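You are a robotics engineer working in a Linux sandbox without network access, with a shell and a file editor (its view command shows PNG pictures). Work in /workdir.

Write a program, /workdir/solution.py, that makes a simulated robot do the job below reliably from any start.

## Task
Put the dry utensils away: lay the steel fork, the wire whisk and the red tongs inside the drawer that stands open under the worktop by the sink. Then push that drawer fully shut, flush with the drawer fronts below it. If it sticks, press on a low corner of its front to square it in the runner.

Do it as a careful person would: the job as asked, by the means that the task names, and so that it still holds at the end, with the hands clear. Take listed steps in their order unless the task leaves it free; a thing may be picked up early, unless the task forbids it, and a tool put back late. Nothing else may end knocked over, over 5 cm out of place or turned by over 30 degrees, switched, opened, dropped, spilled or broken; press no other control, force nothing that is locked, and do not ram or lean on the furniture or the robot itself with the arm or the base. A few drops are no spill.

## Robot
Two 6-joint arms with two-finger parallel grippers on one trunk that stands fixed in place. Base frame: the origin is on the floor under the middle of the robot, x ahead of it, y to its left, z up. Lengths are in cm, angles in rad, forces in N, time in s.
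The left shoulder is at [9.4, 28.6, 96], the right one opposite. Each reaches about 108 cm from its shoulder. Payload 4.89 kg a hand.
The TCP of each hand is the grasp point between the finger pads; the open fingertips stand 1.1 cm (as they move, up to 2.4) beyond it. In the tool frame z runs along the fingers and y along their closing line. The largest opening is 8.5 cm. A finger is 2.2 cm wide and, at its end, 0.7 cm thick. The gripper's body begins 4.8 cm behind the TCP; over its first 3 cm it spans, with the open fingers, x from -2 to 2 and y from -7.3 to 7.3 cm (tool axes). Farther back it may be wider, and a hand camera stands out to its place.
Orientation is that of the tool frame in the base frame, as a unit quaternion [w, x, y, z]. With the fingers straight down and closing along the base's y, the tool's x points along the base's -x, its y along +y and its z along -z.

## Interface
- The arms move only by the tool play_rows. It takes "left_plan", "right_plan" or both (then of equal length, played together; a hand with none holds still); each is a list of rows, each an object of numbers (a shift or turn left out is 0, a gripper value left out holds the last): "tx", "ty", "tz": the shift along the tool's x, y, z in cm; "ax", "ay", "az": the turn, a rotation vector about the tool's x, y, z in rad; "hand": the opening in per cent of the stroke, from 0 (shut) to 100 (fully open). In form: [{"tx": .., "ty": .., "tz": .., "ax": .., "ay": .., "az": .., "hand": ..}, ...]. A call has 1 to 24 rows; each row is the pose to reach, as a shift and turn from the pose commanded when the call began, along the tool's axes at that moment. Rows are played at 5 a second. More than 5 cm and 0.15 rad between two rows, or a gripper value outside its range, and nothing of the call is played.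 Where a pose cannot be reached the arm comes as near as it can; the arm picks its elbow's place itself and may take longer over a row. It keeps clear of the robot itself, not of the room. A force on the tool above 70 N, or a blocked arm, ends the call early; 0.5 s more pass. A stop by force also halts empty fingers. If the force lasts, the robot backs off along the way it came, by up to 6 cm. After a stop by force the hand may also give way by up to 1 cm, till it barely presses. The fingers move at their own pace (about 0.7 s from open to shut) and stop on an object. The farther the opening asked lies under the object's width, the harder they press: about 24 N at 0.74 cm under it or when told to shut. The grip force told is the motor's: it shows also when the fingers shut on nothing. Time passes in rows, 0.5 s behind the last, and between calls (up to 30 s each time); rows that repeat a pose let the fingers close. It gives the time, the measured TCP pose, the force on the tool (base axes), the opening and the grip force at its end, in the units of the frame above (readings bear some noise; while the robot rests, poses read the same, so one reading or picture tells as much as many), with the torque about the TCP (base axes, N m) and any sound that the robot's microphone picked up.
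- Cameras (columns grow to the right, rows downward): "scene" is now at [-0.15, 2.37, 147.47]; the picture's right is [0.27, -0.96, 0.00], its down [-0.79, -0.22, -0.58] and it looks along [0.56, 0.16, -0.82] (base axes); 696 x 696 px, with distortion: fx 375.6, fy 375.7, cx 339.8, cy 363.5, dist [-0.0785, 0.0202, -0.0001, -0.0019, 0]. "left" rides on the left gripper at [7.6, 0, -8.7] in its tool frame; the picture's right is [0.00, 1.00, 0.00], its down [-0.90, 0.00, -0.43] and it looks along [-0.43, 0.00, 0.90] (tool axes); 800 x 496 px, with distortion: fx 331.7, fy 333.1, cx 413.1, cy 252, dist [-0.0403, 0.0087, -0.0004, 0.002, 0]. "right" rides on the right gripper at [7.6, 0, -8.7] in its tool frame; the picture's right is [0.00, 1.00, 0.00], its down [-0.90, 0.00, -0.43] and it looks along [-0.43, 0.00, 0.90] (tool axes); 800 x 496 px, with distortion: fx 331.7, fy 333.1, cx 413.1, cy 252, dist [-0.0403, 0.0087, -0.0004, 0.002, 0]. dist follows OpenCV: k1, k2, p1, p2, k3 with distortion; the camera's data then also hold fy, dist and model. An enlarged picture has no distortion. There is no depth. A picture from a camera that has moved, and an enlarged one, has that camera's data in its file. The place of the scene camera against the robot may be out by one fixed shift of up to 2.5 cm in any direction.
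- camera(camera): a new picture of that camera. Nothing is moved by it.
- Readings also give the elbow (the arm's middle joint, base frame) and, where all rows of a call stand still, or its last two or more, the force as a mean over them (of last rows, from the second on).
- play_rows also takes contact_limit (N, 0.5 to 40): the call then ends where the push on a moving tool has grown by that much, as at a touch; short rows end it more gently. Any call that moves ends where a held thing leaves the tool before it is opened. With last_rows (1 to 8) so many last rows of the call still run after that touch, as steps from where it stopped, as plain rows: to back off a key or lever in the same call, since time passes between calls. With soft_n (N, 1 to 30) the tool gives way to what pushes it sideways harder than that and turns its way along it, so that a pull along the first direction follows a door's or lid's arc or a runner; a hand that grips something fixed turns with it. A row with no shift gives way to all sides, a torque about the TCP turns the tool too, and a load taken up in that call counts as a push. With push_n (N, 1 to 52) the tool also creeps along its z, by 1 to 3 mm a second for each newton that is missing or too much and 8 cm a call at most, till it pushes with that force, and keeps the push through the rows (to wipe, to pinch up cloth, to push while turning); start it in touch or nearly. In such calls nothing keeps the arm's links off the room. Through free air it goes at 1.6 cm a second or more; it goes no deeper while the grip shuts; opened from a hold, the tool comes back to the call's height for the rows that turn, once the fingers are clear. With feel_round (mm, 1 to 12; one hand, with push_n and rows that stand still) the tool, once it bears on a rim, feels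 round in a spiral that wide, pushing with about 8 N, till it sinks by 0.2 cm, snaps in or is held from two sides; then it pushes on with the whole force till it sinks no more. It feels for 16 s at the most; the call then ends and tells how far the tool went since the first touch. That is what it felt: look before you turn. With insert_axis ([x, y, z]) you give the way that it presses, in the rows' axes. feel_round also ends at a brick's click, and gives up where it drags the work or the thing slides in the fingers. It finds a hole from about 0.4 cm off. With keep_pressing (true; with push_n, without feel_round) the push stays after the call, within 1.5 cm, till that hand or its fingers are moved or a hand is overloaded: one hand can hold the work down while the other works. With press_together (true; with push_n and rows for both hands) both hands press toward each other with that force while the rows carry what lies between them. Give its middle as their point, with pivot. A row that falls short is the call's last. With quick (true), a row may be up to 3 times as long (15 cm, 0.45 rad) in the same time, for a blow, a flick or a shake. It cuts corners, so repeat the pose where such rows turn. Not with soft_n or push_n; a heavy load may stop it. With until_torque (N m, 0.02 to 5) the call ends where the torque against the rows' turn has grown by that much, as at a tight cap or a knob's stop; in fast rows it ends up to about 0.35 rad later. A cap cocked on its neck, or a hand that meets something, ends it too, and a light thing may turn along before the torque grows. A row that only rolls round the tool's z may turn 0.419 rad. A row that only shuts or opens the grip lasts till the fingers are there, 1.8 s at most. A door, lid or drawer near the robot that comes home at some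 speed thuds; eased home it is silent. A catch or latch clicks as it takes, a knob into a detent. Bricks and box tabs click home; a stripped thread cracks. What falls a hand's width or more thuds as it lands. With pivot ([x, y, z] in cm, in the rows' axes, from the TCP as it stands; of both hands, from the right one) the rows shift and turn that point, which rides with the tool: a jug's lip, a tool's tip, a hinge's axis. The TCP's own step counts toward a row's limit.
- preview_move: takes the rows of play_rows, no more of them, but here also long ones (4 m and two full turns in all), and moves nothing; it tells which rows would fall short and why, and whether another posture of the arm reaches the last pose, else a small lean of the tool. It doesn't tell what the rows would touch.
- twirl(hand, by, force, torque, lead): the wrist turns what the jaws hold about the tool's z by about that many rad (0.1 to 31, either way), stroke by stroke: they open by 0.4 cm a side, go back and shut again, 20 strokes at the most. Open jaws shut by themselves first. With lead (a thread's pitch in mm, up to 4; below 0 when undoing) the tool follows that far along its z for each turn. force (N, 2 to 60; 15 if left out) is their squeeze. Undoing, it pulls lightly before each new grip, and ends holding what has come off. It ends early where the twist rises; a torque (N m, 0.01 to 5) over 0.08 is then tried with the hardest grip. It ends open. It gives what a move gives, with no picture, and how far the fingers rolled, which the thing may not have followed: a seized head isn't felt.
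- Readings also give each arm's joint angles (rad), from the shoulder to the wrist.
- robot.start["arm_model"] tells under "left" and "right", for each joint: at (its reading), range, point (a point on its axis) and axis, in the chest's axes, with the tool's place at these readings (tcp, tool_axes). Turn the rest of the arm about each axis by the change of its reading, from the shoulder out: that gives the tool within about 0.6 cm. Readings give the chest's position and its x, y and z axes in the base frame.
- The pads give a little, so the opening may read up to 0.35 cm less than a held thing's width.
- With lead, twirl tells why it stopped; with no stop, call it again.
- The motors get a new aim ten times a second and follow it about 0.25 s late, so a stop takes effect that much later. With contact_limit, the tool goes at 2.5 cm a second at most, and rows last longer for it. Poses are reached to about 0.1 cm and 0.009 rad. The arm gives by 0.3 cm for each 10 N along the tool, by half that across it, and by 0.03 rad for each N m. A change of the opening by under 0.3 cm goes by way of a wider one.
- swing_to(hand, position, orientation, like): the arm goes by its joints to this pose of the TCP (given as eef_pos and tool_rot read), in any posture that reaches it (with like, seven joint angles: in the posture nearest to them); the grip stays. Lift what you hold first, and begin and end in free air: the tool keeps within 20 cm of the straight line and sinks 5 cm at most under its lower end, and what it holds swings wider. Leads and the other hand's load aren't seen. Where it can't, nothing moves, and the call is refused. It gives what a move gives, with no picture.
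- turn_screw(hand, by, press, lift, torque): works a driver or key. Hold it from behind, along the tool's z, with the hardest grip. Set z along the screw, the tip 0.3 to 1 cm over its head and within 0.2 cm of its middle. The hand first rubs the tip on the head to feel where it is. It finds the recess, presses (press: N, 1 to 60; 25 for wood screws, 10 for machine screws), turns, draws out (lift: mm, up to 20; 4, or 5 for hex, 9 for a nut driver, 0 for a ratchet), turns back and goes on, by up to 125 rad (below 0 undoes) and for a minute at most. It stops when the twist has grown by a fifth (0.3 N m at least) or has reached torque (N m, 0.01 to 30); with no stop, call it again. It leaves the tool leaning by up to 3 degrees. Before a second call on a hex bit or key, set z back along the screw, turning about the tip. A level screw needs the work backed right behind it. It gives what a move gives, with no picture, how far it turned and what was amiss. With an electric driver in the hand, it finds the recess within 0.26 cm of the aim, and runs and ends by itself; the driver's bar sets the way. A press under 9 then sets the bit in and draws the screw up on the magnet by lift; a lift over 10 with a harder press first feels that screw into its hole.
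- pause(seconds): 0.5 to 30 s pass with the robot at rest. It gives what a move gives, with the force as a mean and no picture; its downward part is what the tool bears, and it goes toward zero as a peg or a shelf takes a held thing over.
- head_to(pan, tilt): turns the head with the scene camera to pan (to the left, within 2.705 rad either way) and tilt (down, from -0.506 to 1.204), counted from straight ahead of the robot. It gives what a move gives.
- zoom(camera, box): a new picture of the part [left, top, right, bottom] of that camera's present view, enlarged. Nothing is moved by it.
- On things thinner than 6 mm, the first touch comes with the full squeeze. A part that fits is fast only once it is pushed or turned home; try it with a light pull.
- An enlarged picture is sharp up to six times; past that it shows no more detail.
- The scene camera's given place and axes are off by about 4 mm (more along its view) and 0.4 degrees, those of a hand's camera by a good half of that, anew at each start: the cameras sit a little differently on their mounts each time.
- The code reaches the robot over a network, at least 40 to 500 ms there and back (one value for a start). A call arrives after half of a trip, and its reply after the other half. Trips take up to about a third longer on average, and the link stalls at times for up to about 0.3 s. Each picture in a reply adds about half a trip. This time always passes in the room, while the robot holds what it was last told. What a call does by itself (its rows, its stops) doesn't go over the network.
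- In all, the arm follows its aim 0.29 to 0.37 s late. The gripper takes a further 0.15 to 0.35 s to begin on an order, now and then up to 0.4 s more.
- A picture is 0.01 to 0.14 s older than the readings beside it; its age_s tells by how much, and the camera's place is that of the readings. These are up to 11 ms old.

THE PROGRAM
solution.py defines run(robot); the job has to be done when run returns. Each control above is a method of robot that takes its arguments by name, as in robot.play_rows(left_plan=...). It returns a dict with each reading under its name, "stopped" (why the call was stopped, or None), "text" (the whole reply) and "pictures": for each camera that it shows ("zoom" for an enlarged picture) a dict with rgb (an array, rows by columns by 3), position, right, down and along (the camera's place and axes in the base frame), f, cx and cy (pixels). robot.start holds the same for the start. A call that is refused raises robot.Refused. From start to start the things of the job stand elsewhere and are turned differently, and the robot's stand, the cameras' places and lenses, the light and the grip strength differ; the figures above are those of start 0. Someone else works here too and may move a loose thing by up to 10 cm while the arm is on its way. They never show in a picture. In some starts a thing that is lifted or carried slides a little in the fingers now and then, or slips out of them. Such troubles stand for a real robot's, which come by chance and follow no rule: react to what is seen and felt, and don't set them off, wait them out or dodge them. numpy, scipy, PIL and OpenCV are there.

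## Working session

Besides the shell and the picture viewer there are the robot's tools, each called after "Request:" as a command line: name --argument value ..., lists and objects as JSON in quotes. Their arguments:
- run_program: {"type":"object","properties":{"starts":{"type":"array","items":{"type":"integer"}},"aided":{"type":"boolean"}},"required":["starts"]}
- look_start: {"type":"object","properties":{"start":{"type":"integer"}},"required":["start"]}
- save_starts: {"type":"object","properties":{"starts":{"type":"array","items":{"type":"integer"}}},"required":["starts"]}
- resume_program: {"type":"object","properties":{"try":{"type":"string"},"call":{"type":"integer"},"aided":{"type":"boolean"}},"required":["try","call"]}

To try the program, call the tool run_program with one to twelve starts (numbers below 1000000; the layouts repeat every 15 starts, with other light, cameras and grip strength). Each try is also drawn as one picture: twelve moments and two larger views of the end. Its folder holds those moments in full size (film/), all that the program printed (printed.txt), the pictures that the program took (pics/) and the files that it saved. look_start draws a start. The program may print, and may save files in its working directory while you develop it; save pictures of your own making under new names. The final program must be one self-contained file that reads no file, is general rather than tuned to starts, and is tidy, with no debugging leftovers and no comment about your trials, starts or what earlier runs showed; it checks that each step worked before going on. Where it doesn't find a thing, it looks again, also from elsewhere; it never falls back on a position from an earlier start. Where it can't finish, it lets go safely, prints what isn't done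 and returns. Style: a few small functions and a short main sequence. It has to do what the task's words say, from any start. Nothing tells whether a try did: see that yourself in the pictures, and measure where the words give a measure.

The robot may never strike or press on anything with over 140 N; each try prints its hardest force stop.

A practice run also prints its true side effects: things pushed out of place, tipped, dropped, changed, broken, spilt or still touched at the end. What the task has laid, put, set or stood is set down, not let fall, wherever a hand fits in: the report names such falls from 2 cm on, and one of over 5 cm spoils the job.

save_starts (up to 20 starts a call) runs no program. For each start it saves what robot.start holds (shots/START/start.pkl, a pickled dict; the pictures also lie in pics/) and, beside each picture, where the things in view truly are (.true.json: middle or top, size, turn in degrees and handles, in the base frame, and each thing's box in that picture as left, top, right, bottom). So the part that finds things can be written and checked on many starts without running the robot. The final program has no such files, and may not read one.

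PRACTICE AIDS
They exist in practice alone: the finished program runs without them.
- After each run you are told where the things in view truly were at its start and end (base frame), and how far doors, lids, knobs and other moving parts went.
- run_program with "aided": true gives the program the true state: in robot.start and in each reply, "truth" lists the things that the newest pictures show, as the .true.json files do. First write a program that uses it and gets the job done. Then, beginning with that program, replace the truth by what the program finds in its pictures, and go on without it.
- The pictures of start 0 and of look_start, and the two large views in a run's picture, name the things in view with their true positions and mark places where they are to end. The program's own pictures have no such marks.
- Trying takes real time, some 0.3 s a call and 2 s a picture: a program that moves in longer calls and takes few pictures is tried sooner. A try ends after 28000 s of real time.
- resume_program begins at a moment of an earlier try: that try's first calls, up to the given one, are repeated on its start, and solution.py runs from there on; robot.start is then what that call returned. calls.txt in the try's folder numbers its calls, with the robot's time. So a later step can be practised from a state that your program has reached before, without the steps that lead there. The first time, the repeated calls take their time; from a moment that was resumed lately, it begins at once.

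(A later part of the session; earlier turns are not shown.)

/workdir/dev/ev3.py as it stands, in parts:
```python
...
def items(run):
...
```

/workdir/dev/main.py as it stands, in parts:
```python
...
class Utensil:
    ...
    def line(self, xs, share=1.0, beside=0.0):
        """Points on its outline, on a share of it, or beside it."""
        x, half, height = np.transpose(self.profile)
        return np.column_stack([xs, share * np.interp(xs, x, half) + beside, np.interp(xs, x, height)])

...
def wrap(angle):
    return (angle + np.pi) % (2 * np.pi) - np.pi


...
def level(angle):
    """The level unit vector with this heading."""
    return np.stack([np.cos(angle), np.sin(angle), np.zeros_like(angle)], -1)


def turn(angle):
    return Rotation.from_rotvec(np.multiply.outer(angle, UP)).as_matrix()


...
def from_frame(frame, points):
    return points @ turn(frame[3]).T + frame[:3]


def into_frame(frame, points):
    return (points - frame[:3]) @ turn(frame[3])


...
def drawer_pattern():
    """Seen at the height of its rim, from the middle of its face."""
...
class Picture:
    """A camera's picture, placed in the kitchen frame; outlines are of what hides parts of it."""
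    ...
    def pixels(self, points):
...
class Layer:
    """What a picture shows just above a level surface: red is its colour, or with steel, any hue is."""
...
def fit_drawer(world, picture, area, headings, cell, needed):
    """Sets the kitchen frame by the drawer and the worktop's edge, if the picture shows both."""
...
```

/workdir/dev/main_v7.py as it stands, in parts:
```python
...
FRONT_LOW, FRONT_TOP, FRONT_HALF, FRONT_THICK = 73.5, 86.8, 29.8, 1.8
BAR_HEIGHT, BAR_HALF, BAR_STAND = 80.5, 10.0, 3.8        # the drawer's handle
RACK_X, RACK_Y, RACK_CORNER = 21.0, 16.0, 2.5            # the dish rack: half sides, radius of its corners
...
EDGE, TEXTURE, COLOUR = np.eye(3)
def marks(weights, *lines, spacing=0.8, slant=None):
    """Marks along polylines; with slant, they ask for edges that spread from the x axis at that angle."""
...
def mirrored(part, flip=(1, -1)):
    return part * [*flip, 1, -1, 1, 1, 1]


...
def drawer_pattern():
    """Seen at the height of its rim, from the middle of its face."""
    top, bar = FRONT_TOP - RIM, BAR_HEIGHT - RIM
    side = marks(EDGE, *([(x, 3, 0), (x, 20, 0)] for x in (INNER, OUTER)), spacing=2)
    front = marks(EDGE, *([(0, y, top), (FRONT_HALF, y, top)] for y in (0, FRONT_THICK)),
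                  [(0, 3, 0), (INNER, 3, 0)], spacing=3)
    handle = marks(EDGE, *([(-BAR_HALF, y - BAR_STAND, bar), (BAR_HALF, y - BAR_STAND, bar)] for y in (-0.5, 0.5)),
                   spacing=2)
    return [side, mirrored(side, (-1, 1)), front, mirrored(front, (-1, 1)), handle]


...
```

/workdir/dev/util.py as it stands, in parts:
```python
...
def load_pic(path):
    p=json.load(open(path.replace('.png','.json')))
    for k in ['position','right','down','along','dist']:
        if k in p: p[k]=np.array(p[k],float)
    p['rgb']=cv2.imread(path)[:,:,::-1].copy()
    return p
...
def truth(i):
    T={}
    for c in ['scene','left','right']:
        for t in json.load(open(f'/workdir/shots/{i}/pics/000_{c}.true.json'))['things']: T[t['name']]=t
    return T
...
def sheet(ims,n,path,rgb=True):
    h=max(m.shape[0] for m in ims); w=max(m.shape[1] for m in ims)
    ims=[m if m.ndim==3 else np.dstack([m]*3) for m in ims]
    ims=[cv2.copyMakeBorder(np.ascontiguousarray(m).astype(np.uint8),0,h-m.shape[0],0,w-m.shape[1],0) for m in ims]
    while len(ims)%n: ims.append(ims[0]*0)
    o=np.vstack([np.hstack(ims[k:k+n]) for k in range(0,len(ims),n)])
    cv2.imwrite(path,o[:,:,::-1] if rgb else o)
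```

View /workdir/runs/038_start3015/film.png

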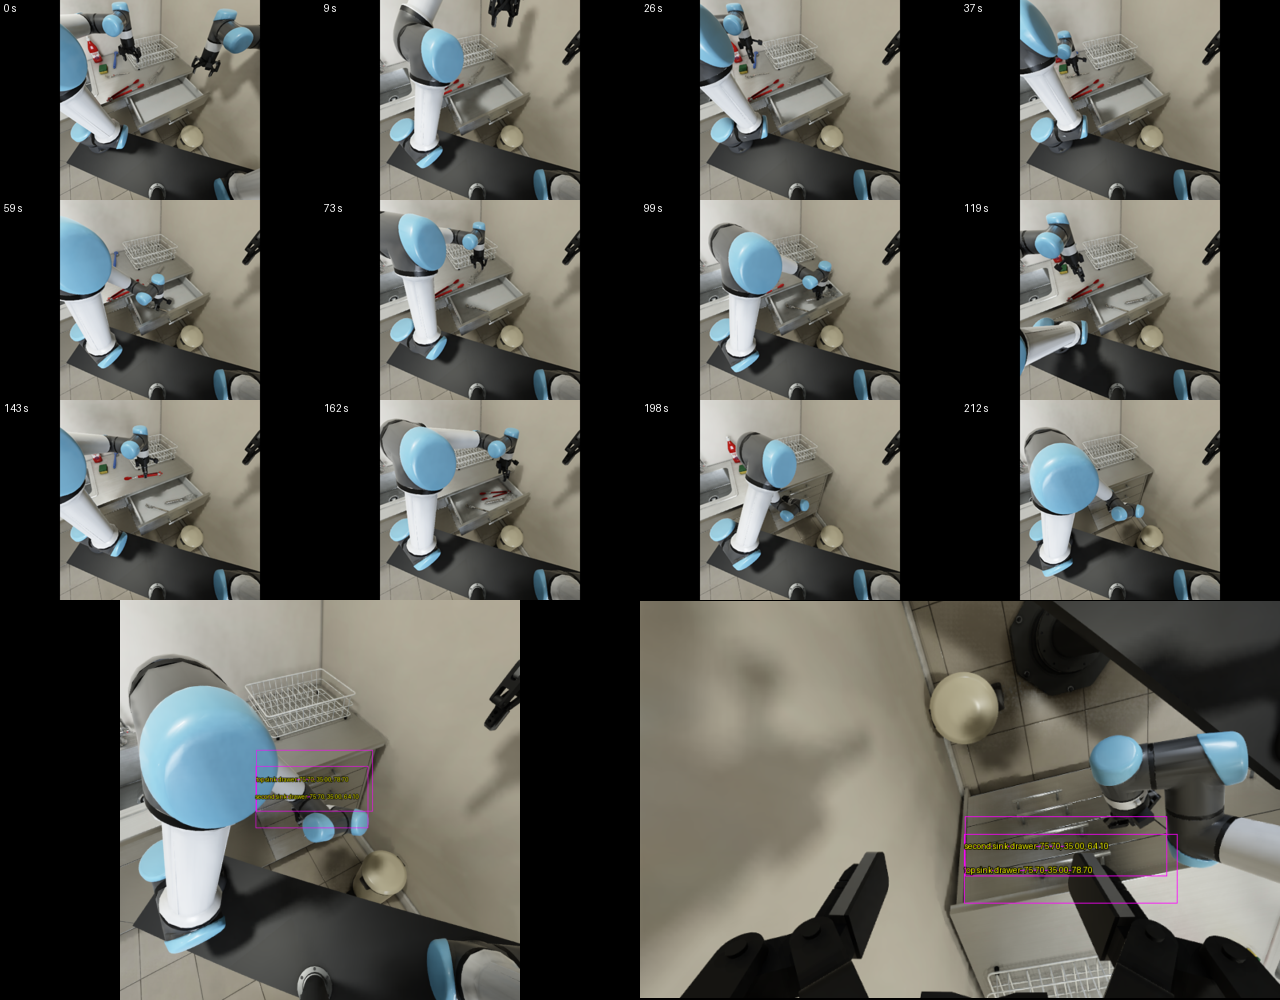

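```bash
cd /workdir/dev; export OMP_NUM_THREADS=1 OPENBLAS_NUM_THREADS=1; cat util.py | head -60; cat ../runs/038_start3015/pics/007_zoom.json; cat > t39.py <<'E'
"""replay the drawer fits of unaided runs from their saved pictures"""
import sys,glob,json,re,numpy as np,cv2,importlib
M=importlib.import_module(sys.argv[2] if len(sys.argv)>2 else 'main')
np.set_printoptions(suppress=True,precision=2,linewidth=200)
def load(f):
    j=json.load(open(f[:-4]+'.json')); d={k:(np.array(v) if isinstance(v,list) else v) for k,v in j.items()}
    d['rgb']=cv2.imread(f)[...,::-1].copy(); return d
class W: pass
for run in sorted(glob.glob('/workdir/runs/'+sys.argv[1])):
    fs=sorted(glob.glob(run+'/pics/*.png')); sc=[f for f in fs if 'scene' in f][1]; z=[f for f in fs if 'zoom' in f][0]
    w=W(); w.base=np.zeros(4); w.face=None
    M.fit_drawer(w,M.Picture(load(sc),w.base),(15,110,-90,90),(-2.8,-.35),1.2,.55); b0=w.base.copy(); face=w.face
    ok=M.fit_drawer(w,M.Picture(load(z),w.base),(-6,6,face-6,face+6),(-.07,.08),.4,.62)
    print(run.split('/')[-1],b0*[1,1,1,57.3],face,ok,w.base*[1,1,1,57.3],w.face)
E
python t39.py '03[78]_start30[01][05]'
```

```text
import json,pickle,numpy as np,cv2,glob,os
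def load_pic(path):
    p=json.load(open(path.replace('.png','.json')))
    for k in ['position','right','down','along','dist']:
        if k in p: p[k]=np.array(p[k],float)
    p['rgb']=cv2.imread(path)[:,:,::-1].copy()
    return p
def start(i): return pickle.load(open(f'/workdir/shots/{i}/start.pkl','rb'))
def truth(i):
    T={}
    for c in ['scene','left','right']:
        for t in json.load(open(f'/workdir/shots/{i}/pics/000_{c}.true.json'))['things']: T[t['name']]=t
    return T
def true_frame(i):
    """4x4: origin under the shut handle, x to the right, y into the cupboard"""
    T=truth(i%15); d=T['top sink drawer']; yaw=np.radians(T['top sink drawer inside']['yaw'])
    u=np.array([np.cos(yaw),np.sin(yaw),0]); v=np.array([-u[1],u[0],0])
    F=np.eye(4); F[:3,0]=u; F[:3,1]=v; F[:2,3]=np.array(d['handles'][0][:2])+v[:2]*d['now']
    return F
def project(p,P):
    P=np.asarray(P,float)-p['position']
    z=P@p['along']; zz=np.maximum(z,1e-3); x=P@p['right']/zz; y=P@p['down']/zz
    r2=x*x+y*y
    if 'dist' in p:
        k1,k2,p1,p2,k3=p['dist']; g=1+k1*r2+k2*r2*r2
        x,y=x*g+2*p1*x*y+p2*(r2+2*x*x), y*g+p1*(r2+2*y*y)+2*p2*x*y
    return np.stack([p['cx']+p['f']*x,p['cy']+p.get('fy',p['f'])*y],-1)
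def ray(p,uv):
    K=np.array([[p['f'],0,p['cx']],[0,p.get('fy',p['f']),p['cy']],[0,0,1]])
    xy=cv2.undistortPoints(np.array(uv,float).reshape(-1,1,2),K,np.array(p.get('dist',np.zeros(5)),float)).reshape(-1,2)
    return xy[:,:1]*p['right']+xy[:,1:]*p['down']+p['along']
def to_plane(p,uv,z):
    d=ray(p,uv); return p['position']+d*((z-p['position'][2])/d[:,2:])
def app(F,P): return np.asarray(P,float)@F[:3,:3].T+F[:3,3]
def top(p,F,z,ur,vr,s=0.1):
    U,V=np.meshgrid(np.arange(ur[0],ur[1],s),np.arange(vr[1],vr[0],-s))
    m=project(p,app(F,np.stack([U,V,U*0+z],-1))).astype(np.float32)
    return cv2.remap(p['rgb'],m[...,0],m[...,1],cv2.INTER_LINEAR)
def sheet(ims,n,path,rgb=True):
    h=max(m.shape[0] for m in ims); w=max(m.shape[1] for m in ims)
    ims=[m if m.ndim==3 else np.dstack([m]*3) for m in ims]
    ims=[cv2.copyMakeBorder(np.ascontiguousarray(m).astype(np.uint8),0,h-m.shape[0],0,w-m.shape[1],0) for m in ims]
    while len(ims)%n: ims.append(ims[0]*0)
    o=np.vstack([np.hstack(ims[k:k+n]) for k in range(0,len(ims),n)])
    cv2.imwrite(path,o[:,:,::-1] if rgb else o)
{"position": [52.81, 2.74, 140.46], "right": [-0.7003, 0.7046, 0.1148], "down": [0.6997, 0.6457, 0.3059], "along": [0.1413, 0.2946, -0.9451], "f": 565.6, "cx": 424.2, "cy": 423.3, "age_s": 0.031}037_start3000 [-29.77 -55.26   0.    44.91] -26.39999999999995 True [-28.93 -53.68   0.    45.26] -26.39999999999995
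037_start3005 [-24.7  -60.32   0.    89.81] -26.599999999999948 True [-23.98 -58.51   0.    89.66] -25.79999999999995
037_start3010 [-60.81 -54.44   0.    44.86] -26.599999999999948 True [-58.95 -53.52   0.    45.2 ] -26.19999999999995
038_start3015 [-29.08 -54.54   0.    44.83] -26.19999999999995 True [-32.48 -53.38   0.    44.87] -26.39999999999995
```

View /workdir/runs/038_start3015/pics/007_zoom.png

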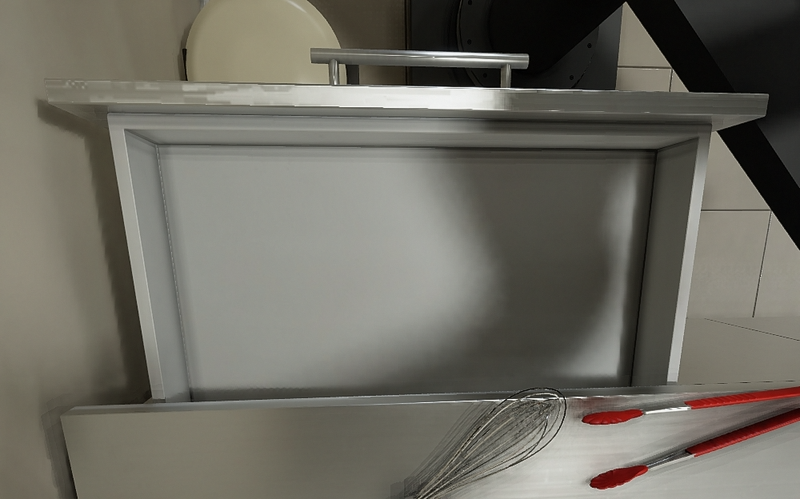

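```bash
cd /workdir/dev; export OMP_NUM_THREADS=1 OPENBLAS_NUM_THREADS=1; cat > t40.py <<'E'
"""drawer fit errors over all saved runs; usage: t40.py module [stride]"""
import sys,glob,re,numpy as np,importlib,util,pickle
from multiprocessing import Pool
M=importlib.import_module(sys.argv[1]); stride=int(sys.argv[2]) if len(sys.argv)>2 else 1
np.set_printoptions(suppress=True,precision=2,linewidth=200)
def true_base(i):
    T=util.truth(i%15); d=T['top sink drawer']; yaw=np.radians(T['top sink drawer inside']['yaw'])
    o=np.array([*d['handles'][0][:2],0])+M.level(np.array(yaw+np.pi/2))*(d['now']-.2)
    return np.array([*(M.turn(-yaw)@-o),-yaw])
class W: pass
def err(w,tb):
    p=M.from_frame(tb,M.into_frame(w.base,np.array([0,w.face,0.])))
    return [p[0],p[1]+26,w.face+26,np.degrees(M.wrap(w.base[3]-tb[3]))]
def one(run):
    fs=sorted(glob.glob(run+'/pics/*.png')); sc=[f for f in fs if 'scene' in f][1:2]; z=[f for f in fs if 'zoom' in f][:1]
    if not sc or not z or int(z[0].split('/')[-1][:3])>12: return None
    tb=true_base(int(run.split('start')[-1])); w=W(); w.base=np.zeros(4); w.face=None; S=[]
    m=M.Layer.match
    def match(self,*a,**k):
        r=m(self,*a,**k); S.append(r[0]); return r
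    M.Layer.match=match
    try:
        if not M.fit_drawer(w,M.Picture(util.load_pic(sc[0]),w.base),(15,110,-90,90),(-2.8,-.35),1.2,.55): return run,[np.nan]*8+[S[0],0]
        e0=err(w,tb); face=w.face
        ok=M.fit_drawer(w,M.Picture(util.load_pic(z[0]),w.base),(-6,6,face-6,face+6),(-.07,.08),.4,.62)
        return run,e0+(err(w,tb) if ok else [np.nan]*4)+[S[0],S[-1]]
    finally: M.Layer.match=m
if __name__=='__main__':
    runs=[r for r in sorted(glob.glob('/workdir/runs/0*_start*')) if int(r.split('/')[-1][:3])>=10]
    seen=set(); runs=[r for r in runs[::-1] if not (r.split('start')[-1] in seen or seen.add(r.split('start')[-1]))][::stride]
    R=[r for r in Pool(2).map(one,runs,4) if r]; E=np.array([r[1] for r in R]); pickle.dump(R,open('/tmp/fit_%s.pkl'%sys.argv[1],'wb'))
    print(len(R),'nan',np.isnan(E).sum(0)); print('mean',np.nanmean(E,0)); print('std ',np.nanstd(E,0)); print('min ',np.nanmin(E,0)); print('max ',np.nanmax(E,0))
    for run,e in R:
        if not (abs(e[4])<.8 and abs(e[5])<.8 and abs(e[6])<.9 and abs(e[7])<1 and abs(e[0])<3.2): print(run.split('/')[-1],np.array(e))
E
time python t40.py main_v7
```

```text
183 nan [1 1 1 1 2 2 2 2 0 0]
mean [ 0.87  0.86 -0.57  0.04  0.01 -0.08 -0.06  0.01  0.82  0.92]
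std  [0.62 0.55 0.44 0.56 0.35 0.28 0.18 0.18 0.06 0.09]
min  [-0.44 -0.4  -2.   -1.44 -0.62 -0.75 -0.4  -0.5   0.64  0.  ]
max  [3.12 2.4  0.8  1.37 3.56 0.63 0.4  0.42 0.97 1.  ]
038_start3015 [ 0.14  0.87 -0.2  -0.18  3.56 -0.51 -0.4  -0.13  0.96  0.7 ]
024_start171 [ nan  nan  nan  nan  nan  nan  nan  nan 0.76 0.  ]
024_start167 [ 1.2   2.25 -0.8  -0.09   nan   nan   nan   nan  0.83  0.6 ]
real	1m34.239s
user	2m56.303s
sys	0m8.726s
```

```bash
cd /workdir/dev; export OMP_NUM_THREADS=1 OPENBLAS_NUM_THREADS=1; cat > t41.py <<'E'
import sys,glob,numpy as np,cv2,util,main as M
sys.argv=['x','main']; import t40
ims=[]
for run in ['038_start3015','024_start167','037_start3005','037_start3007','037_start3001','037_start3003']:
    z=[f for f in sorted(glob.glob(f'/workdir/runs/{run}/pics/*.png')) if 'zoom' in f][0]
    P=M.Picture(util.load_pic(z),t40.true_base(int(run.split('start')[-1])))
    for zz in (M.BAR_HEIGHT,M.FRONT_TOP):
        s=.07; X,Y=np.meshgrid(np.arange(-33,33,s),np.arange(-20,-33,-s))
        im=cv2.remap(P.rgb,P.pixels(np.dstack([X,Y,X*0+zz])),None,cv2.INTER_LINEAR)
        for x in (-29.8,-10,-8,8,10,29.8): cv2.line(im,(int((x+33)/s),0),(int((x+33)/s),25),(255,0,255),1)
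        for y in (-26,-24.2,-29.8): cv2.line(im,(0,int((-20-y)/s)),(25,int((-20-y)/s)),(255,0,255),1)
        ims.append(im)
util.sheet(ims,2,'/tmp/o.png')
E
python t41.py
```

```text
(no output)
```

View /tmp/o.png

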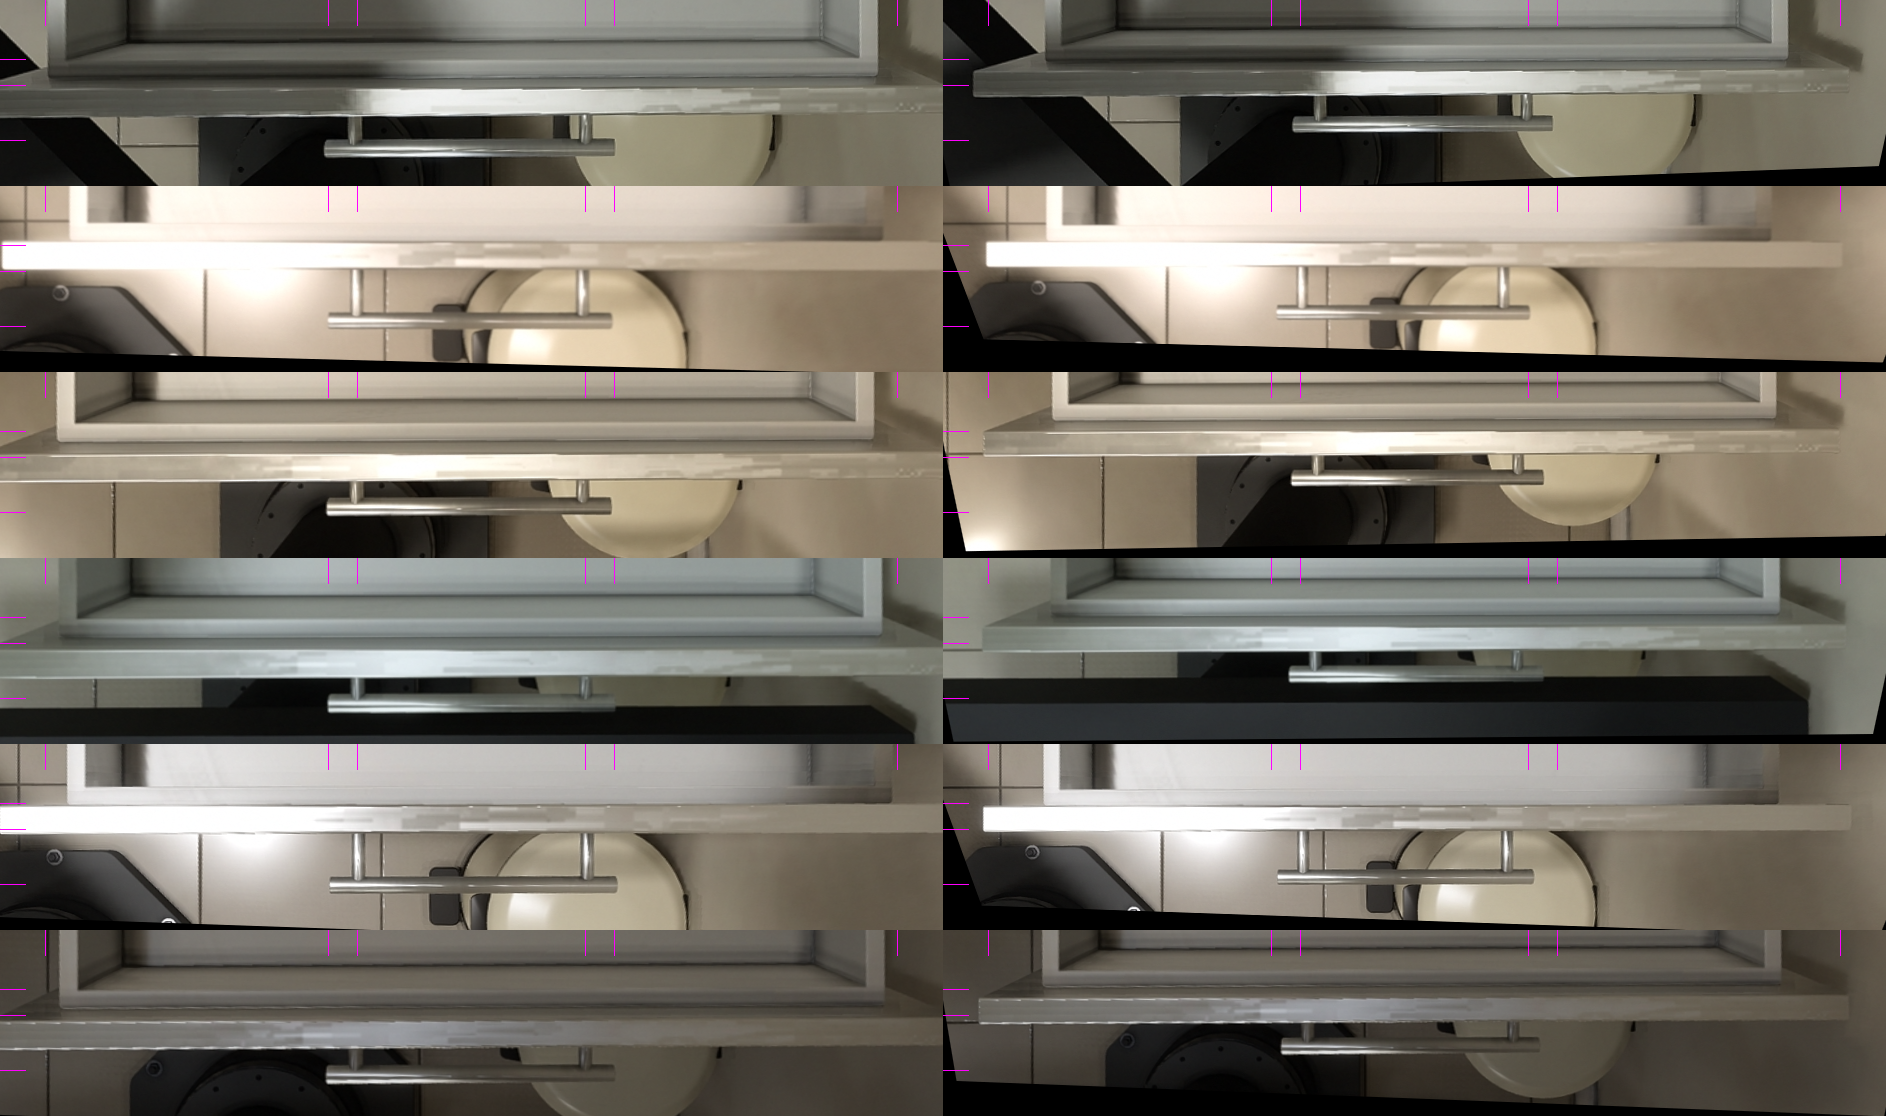

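```bash
cd /workdir/dev; export OMP_NUM_THREADS=1 OPENBLAS_NUM_THREADS=1; python - <<'E'
s=open('main_v7.py').read()
s=s.replace("BAR_HEIGHT, BAR_HALF, BAR_STAND = 80.5, 10.0, 3.8        # the drawer's handle",
"BAR_HEIGHT, BAR_HALF, BAR_STAND, POST = 80.5, 10.0, 3.8, 8.0    # the drawer's handle, and the x of its posts")
old="    return [side, mirrored(side, (-1, 1)), front, mirrored(front, (-1, 1)), handle]\n"
new="""    posts = marks(EDGE, *([(x + dx, -2.9, bar), (x + dx, -1.7, bar)] for x in (-POST, POST) for dx in (-0.3, 0.3)),
                  spacing=0.4)
    return [side, mirrored(side, (-1, 1)), front, mirrored(front, (-1, 1)), handle, posts]
"""
assert old in s
open('va.py','w').write(s.replace(old,new))
E
time python t40.py va
```

```text
183 nan [0 0 0 0 0 0 0 0 0 0]
mean [ 0.65  0.63 -0.8   0.44 -0.02 -0.13 -0.12 -0.01  0.76  0.9 ]
std  [0.61 0.55 0.46 0.84 0.23 0.3  0.21 0.19 0.07 0.06]
min  [-0.65 -0.63 -2.2  -2.28 -0.59 -0.92 -0.6  -0.51  0.62  0.63]
max  [3.01 2.34 0.6  2.94 0.58 0.54 0.4  0.69 0.92 0.99]
027_start1023 [ 0.63  0.02 -0.8   0.51 -0.35 -0.84 -0.4  -0.04  0.72  0.89]
026_start187 [-0.1   0.88 -1.8   0.45 -0.09 -0.92 -0.6   0.69  0.65  0.71]
026_start183 [ 0.94  0.2  -1.6   1.62 -0.21 -0.82 -0.6  -0.27  0.68  0.66]
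real	1m28.163s
user	2m47.381s
sys	0m4.778s
```

```bash
cd /workdir/dev; export OMP_NUM_THREADS=1 OPENBLAS_NUM_THREADS=1; sed 's/posts = marks(EDGE,/posts = marks(2 * EDGE,/' va.py > vb.py; python t40.py vb; sed 's/posts = marks(EDGE,/posts = marks(3 * EDGE,/' va.py > vc.py; python t40.py vc
```

```text
183 nan [0 0 0 0 0 0 0 0 0 0]
mean [ 0.67  0.7  -0.73  0.36 -0.02 -0.11 -0.08  0.01  0.83  0.94]
std  [0.6  0.55 0.46 0.74 0.23 0.29 0.19 0.19 0.07 0.05]
min  [-0.66 -0.59 -2.   -2.28 -0.61 -0.92 -0.6  -0.46  0.68  0.63]
max  [2.83 2.4  0.8  2.94 0.64 0.55 0.4  0.5  0.98 1.  ]
026_start187 [-0.08  0.94 -1.8   0.15 -0.09 -0.92 -0.6   0.5   0.71  0.86]
183 nan [0 0 0 0 0 0 0 0 0 0]
mean [ 0.72  0.78 -0.66  0.28 -0.01 -0.09 -0.07  0.01  0.84  0.94]
std  [0.6  0.55 0.45 0.63 0.23 0.28 0.19 0.18 0.06 0.05]
min  [-0.66 -0.51 -2.   -2.28 -0.61 -0.88 -0.6  -0.56  0.7   0.65]
max  [3.18 2.43 0.8  2.55 0.66 0.63 0.4  0.48 0.98 1.  ]
026_start187 [ 0.    1.12 -1.6  -0.2   0.01 -0.88 -0.6   0.15  0.75  0.86]
026_start183 [ 1.09  0.45 -1.4   1.46  0.34 -0.82 -0.6   0.28  0.73  0.75]
```

```bash
cd /workdir; export OMP_NUM_THREADS=1; ls runs/038_start3017/pics | grep png | tr '\n' ' '; python - <<'E'
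import sys,glob,cv2; sys.path.insert(0,'dev'); import util
fs=[f for f in sorted(glob.glob('runs/038_start3017/pics/*.png')) if int(f.split('/')[-1][:3])>40]
ims=[]
for f in fs:
    im=cv2.imread(f)[...,::-1].copy(); s=min(480/im.shape[1],300/im.shape[0]); im=cv2.resize(im,None,fx=s,fy=s,interpolation=cv2.INTER_AREA)
    cv2.putText(im,f.split('/')[-1],(5,20),0,.6,(255,0,255),2); ims.append(im)
util.sheet(ims,4,'/tmp/o.png')
E
```

```text
000_left.png 000_right.png 000_scene.png 003_scene.png 006_zoom.png 009_zoom.png 011_zoom.png 015_zoom.png 018_left.png 021_left.png 026_left.png 041_left.png 045_right.png 049_right.png 056_right.png 069_zoom.png 072_right.png 075_right.png 083_right.png 088_zoom.png 091_right.png 094_right.png 101_right.png 112_zoom.png 114_right.png 118_right.png 125_right.png 138_right.png 142_right.png 145_right.png 152_right.png 166_right.png 
```

View /tmp/o.png

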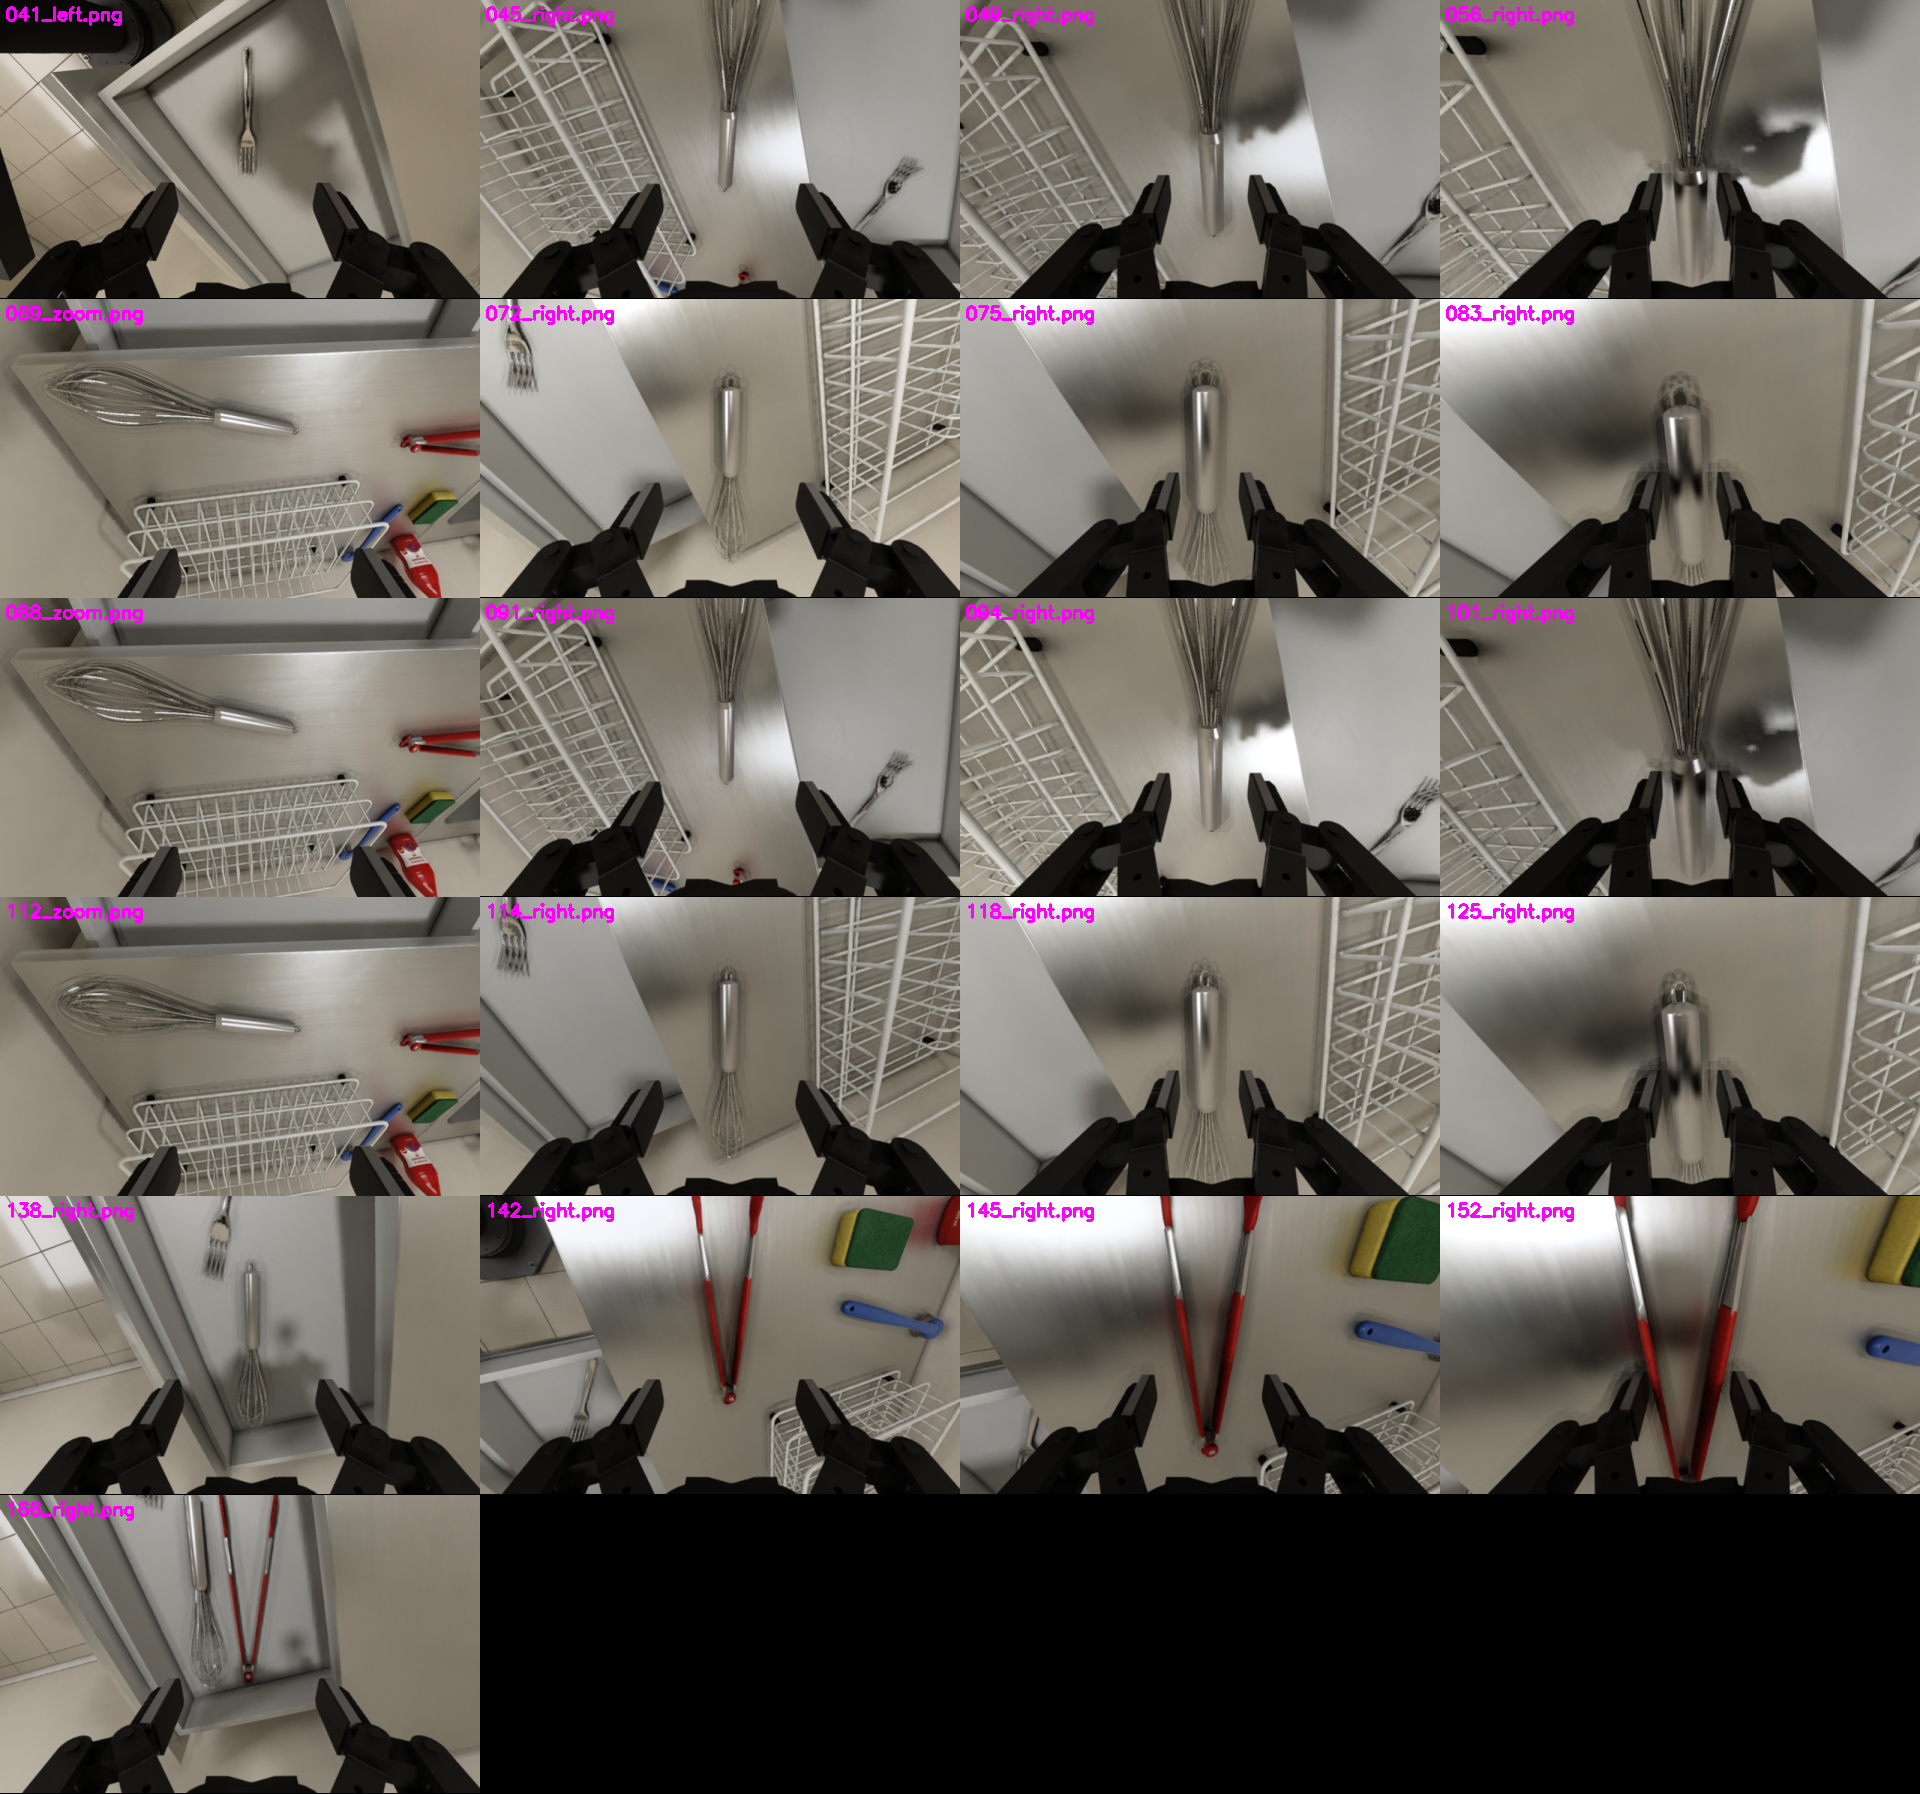

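```bash
cd /workdir/dev; python - <<'E'
s=open('vc.py').read()
s=s.replace("BAR_HEIGHT, BAR_HALF, BAR_STAND, POST = 80.5, 10.0, 3.8, 8.0    # the drawer's handle, and the x of its posts",
"BAR_HEIGHT, BAR_HALF, BAR_STAND = 80.5, 10.0, 3.8        # the drawer's handle\nBAR_POSTS = (-8.0, 8.0)")
old=s[s.index("    posts = marks(3 * EDGE"):s.index("    return [side, mirrored(side, (-1, 1)), front, mirrored(front, (-1, 1)), handle, posts]")]
s=s.replace(old,"""    posts = marks(3 * EDGE, *([(x + dx, -2.9, bar), (x + dx, -1.7, bar)] for x in BAR_POSTS for dx in (-0.3, 0.3)),
                  spacing=0.4)
""")
open('main.py','w').write(s)
E
diff main_v7.py main.py; awk 'length>120{print FILENAME": "FNR}' main.py; python -c "
import main,vc,numpy as np
print(all(np.array_equal(a,b) for a,b in zip(main.drawer_pattern(),vc.drawer_pattern())))"; cp main.py main_v8.py; cp main.py ../solution.py
```

```text
17a18
> BAR_POSTS = (-8.0, 8.0)
262c263,265
<     return [side, mirrored(side, (-1, 1)), front, mirrored(front, (-1, 1)), handle]
---
>     posts = marks(3 * EDGE, *([(x + dx, -2.9, bar), (x + dx, -1.7, bar)] for x in BAR_POSTS for dx in (-0.3, 0.3)),
>                   spacing=0.4)
>     return [side, mirrored(side, (-1, 1)), front, mirrored(front, (-1, 1)), handle, posts]
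True
```

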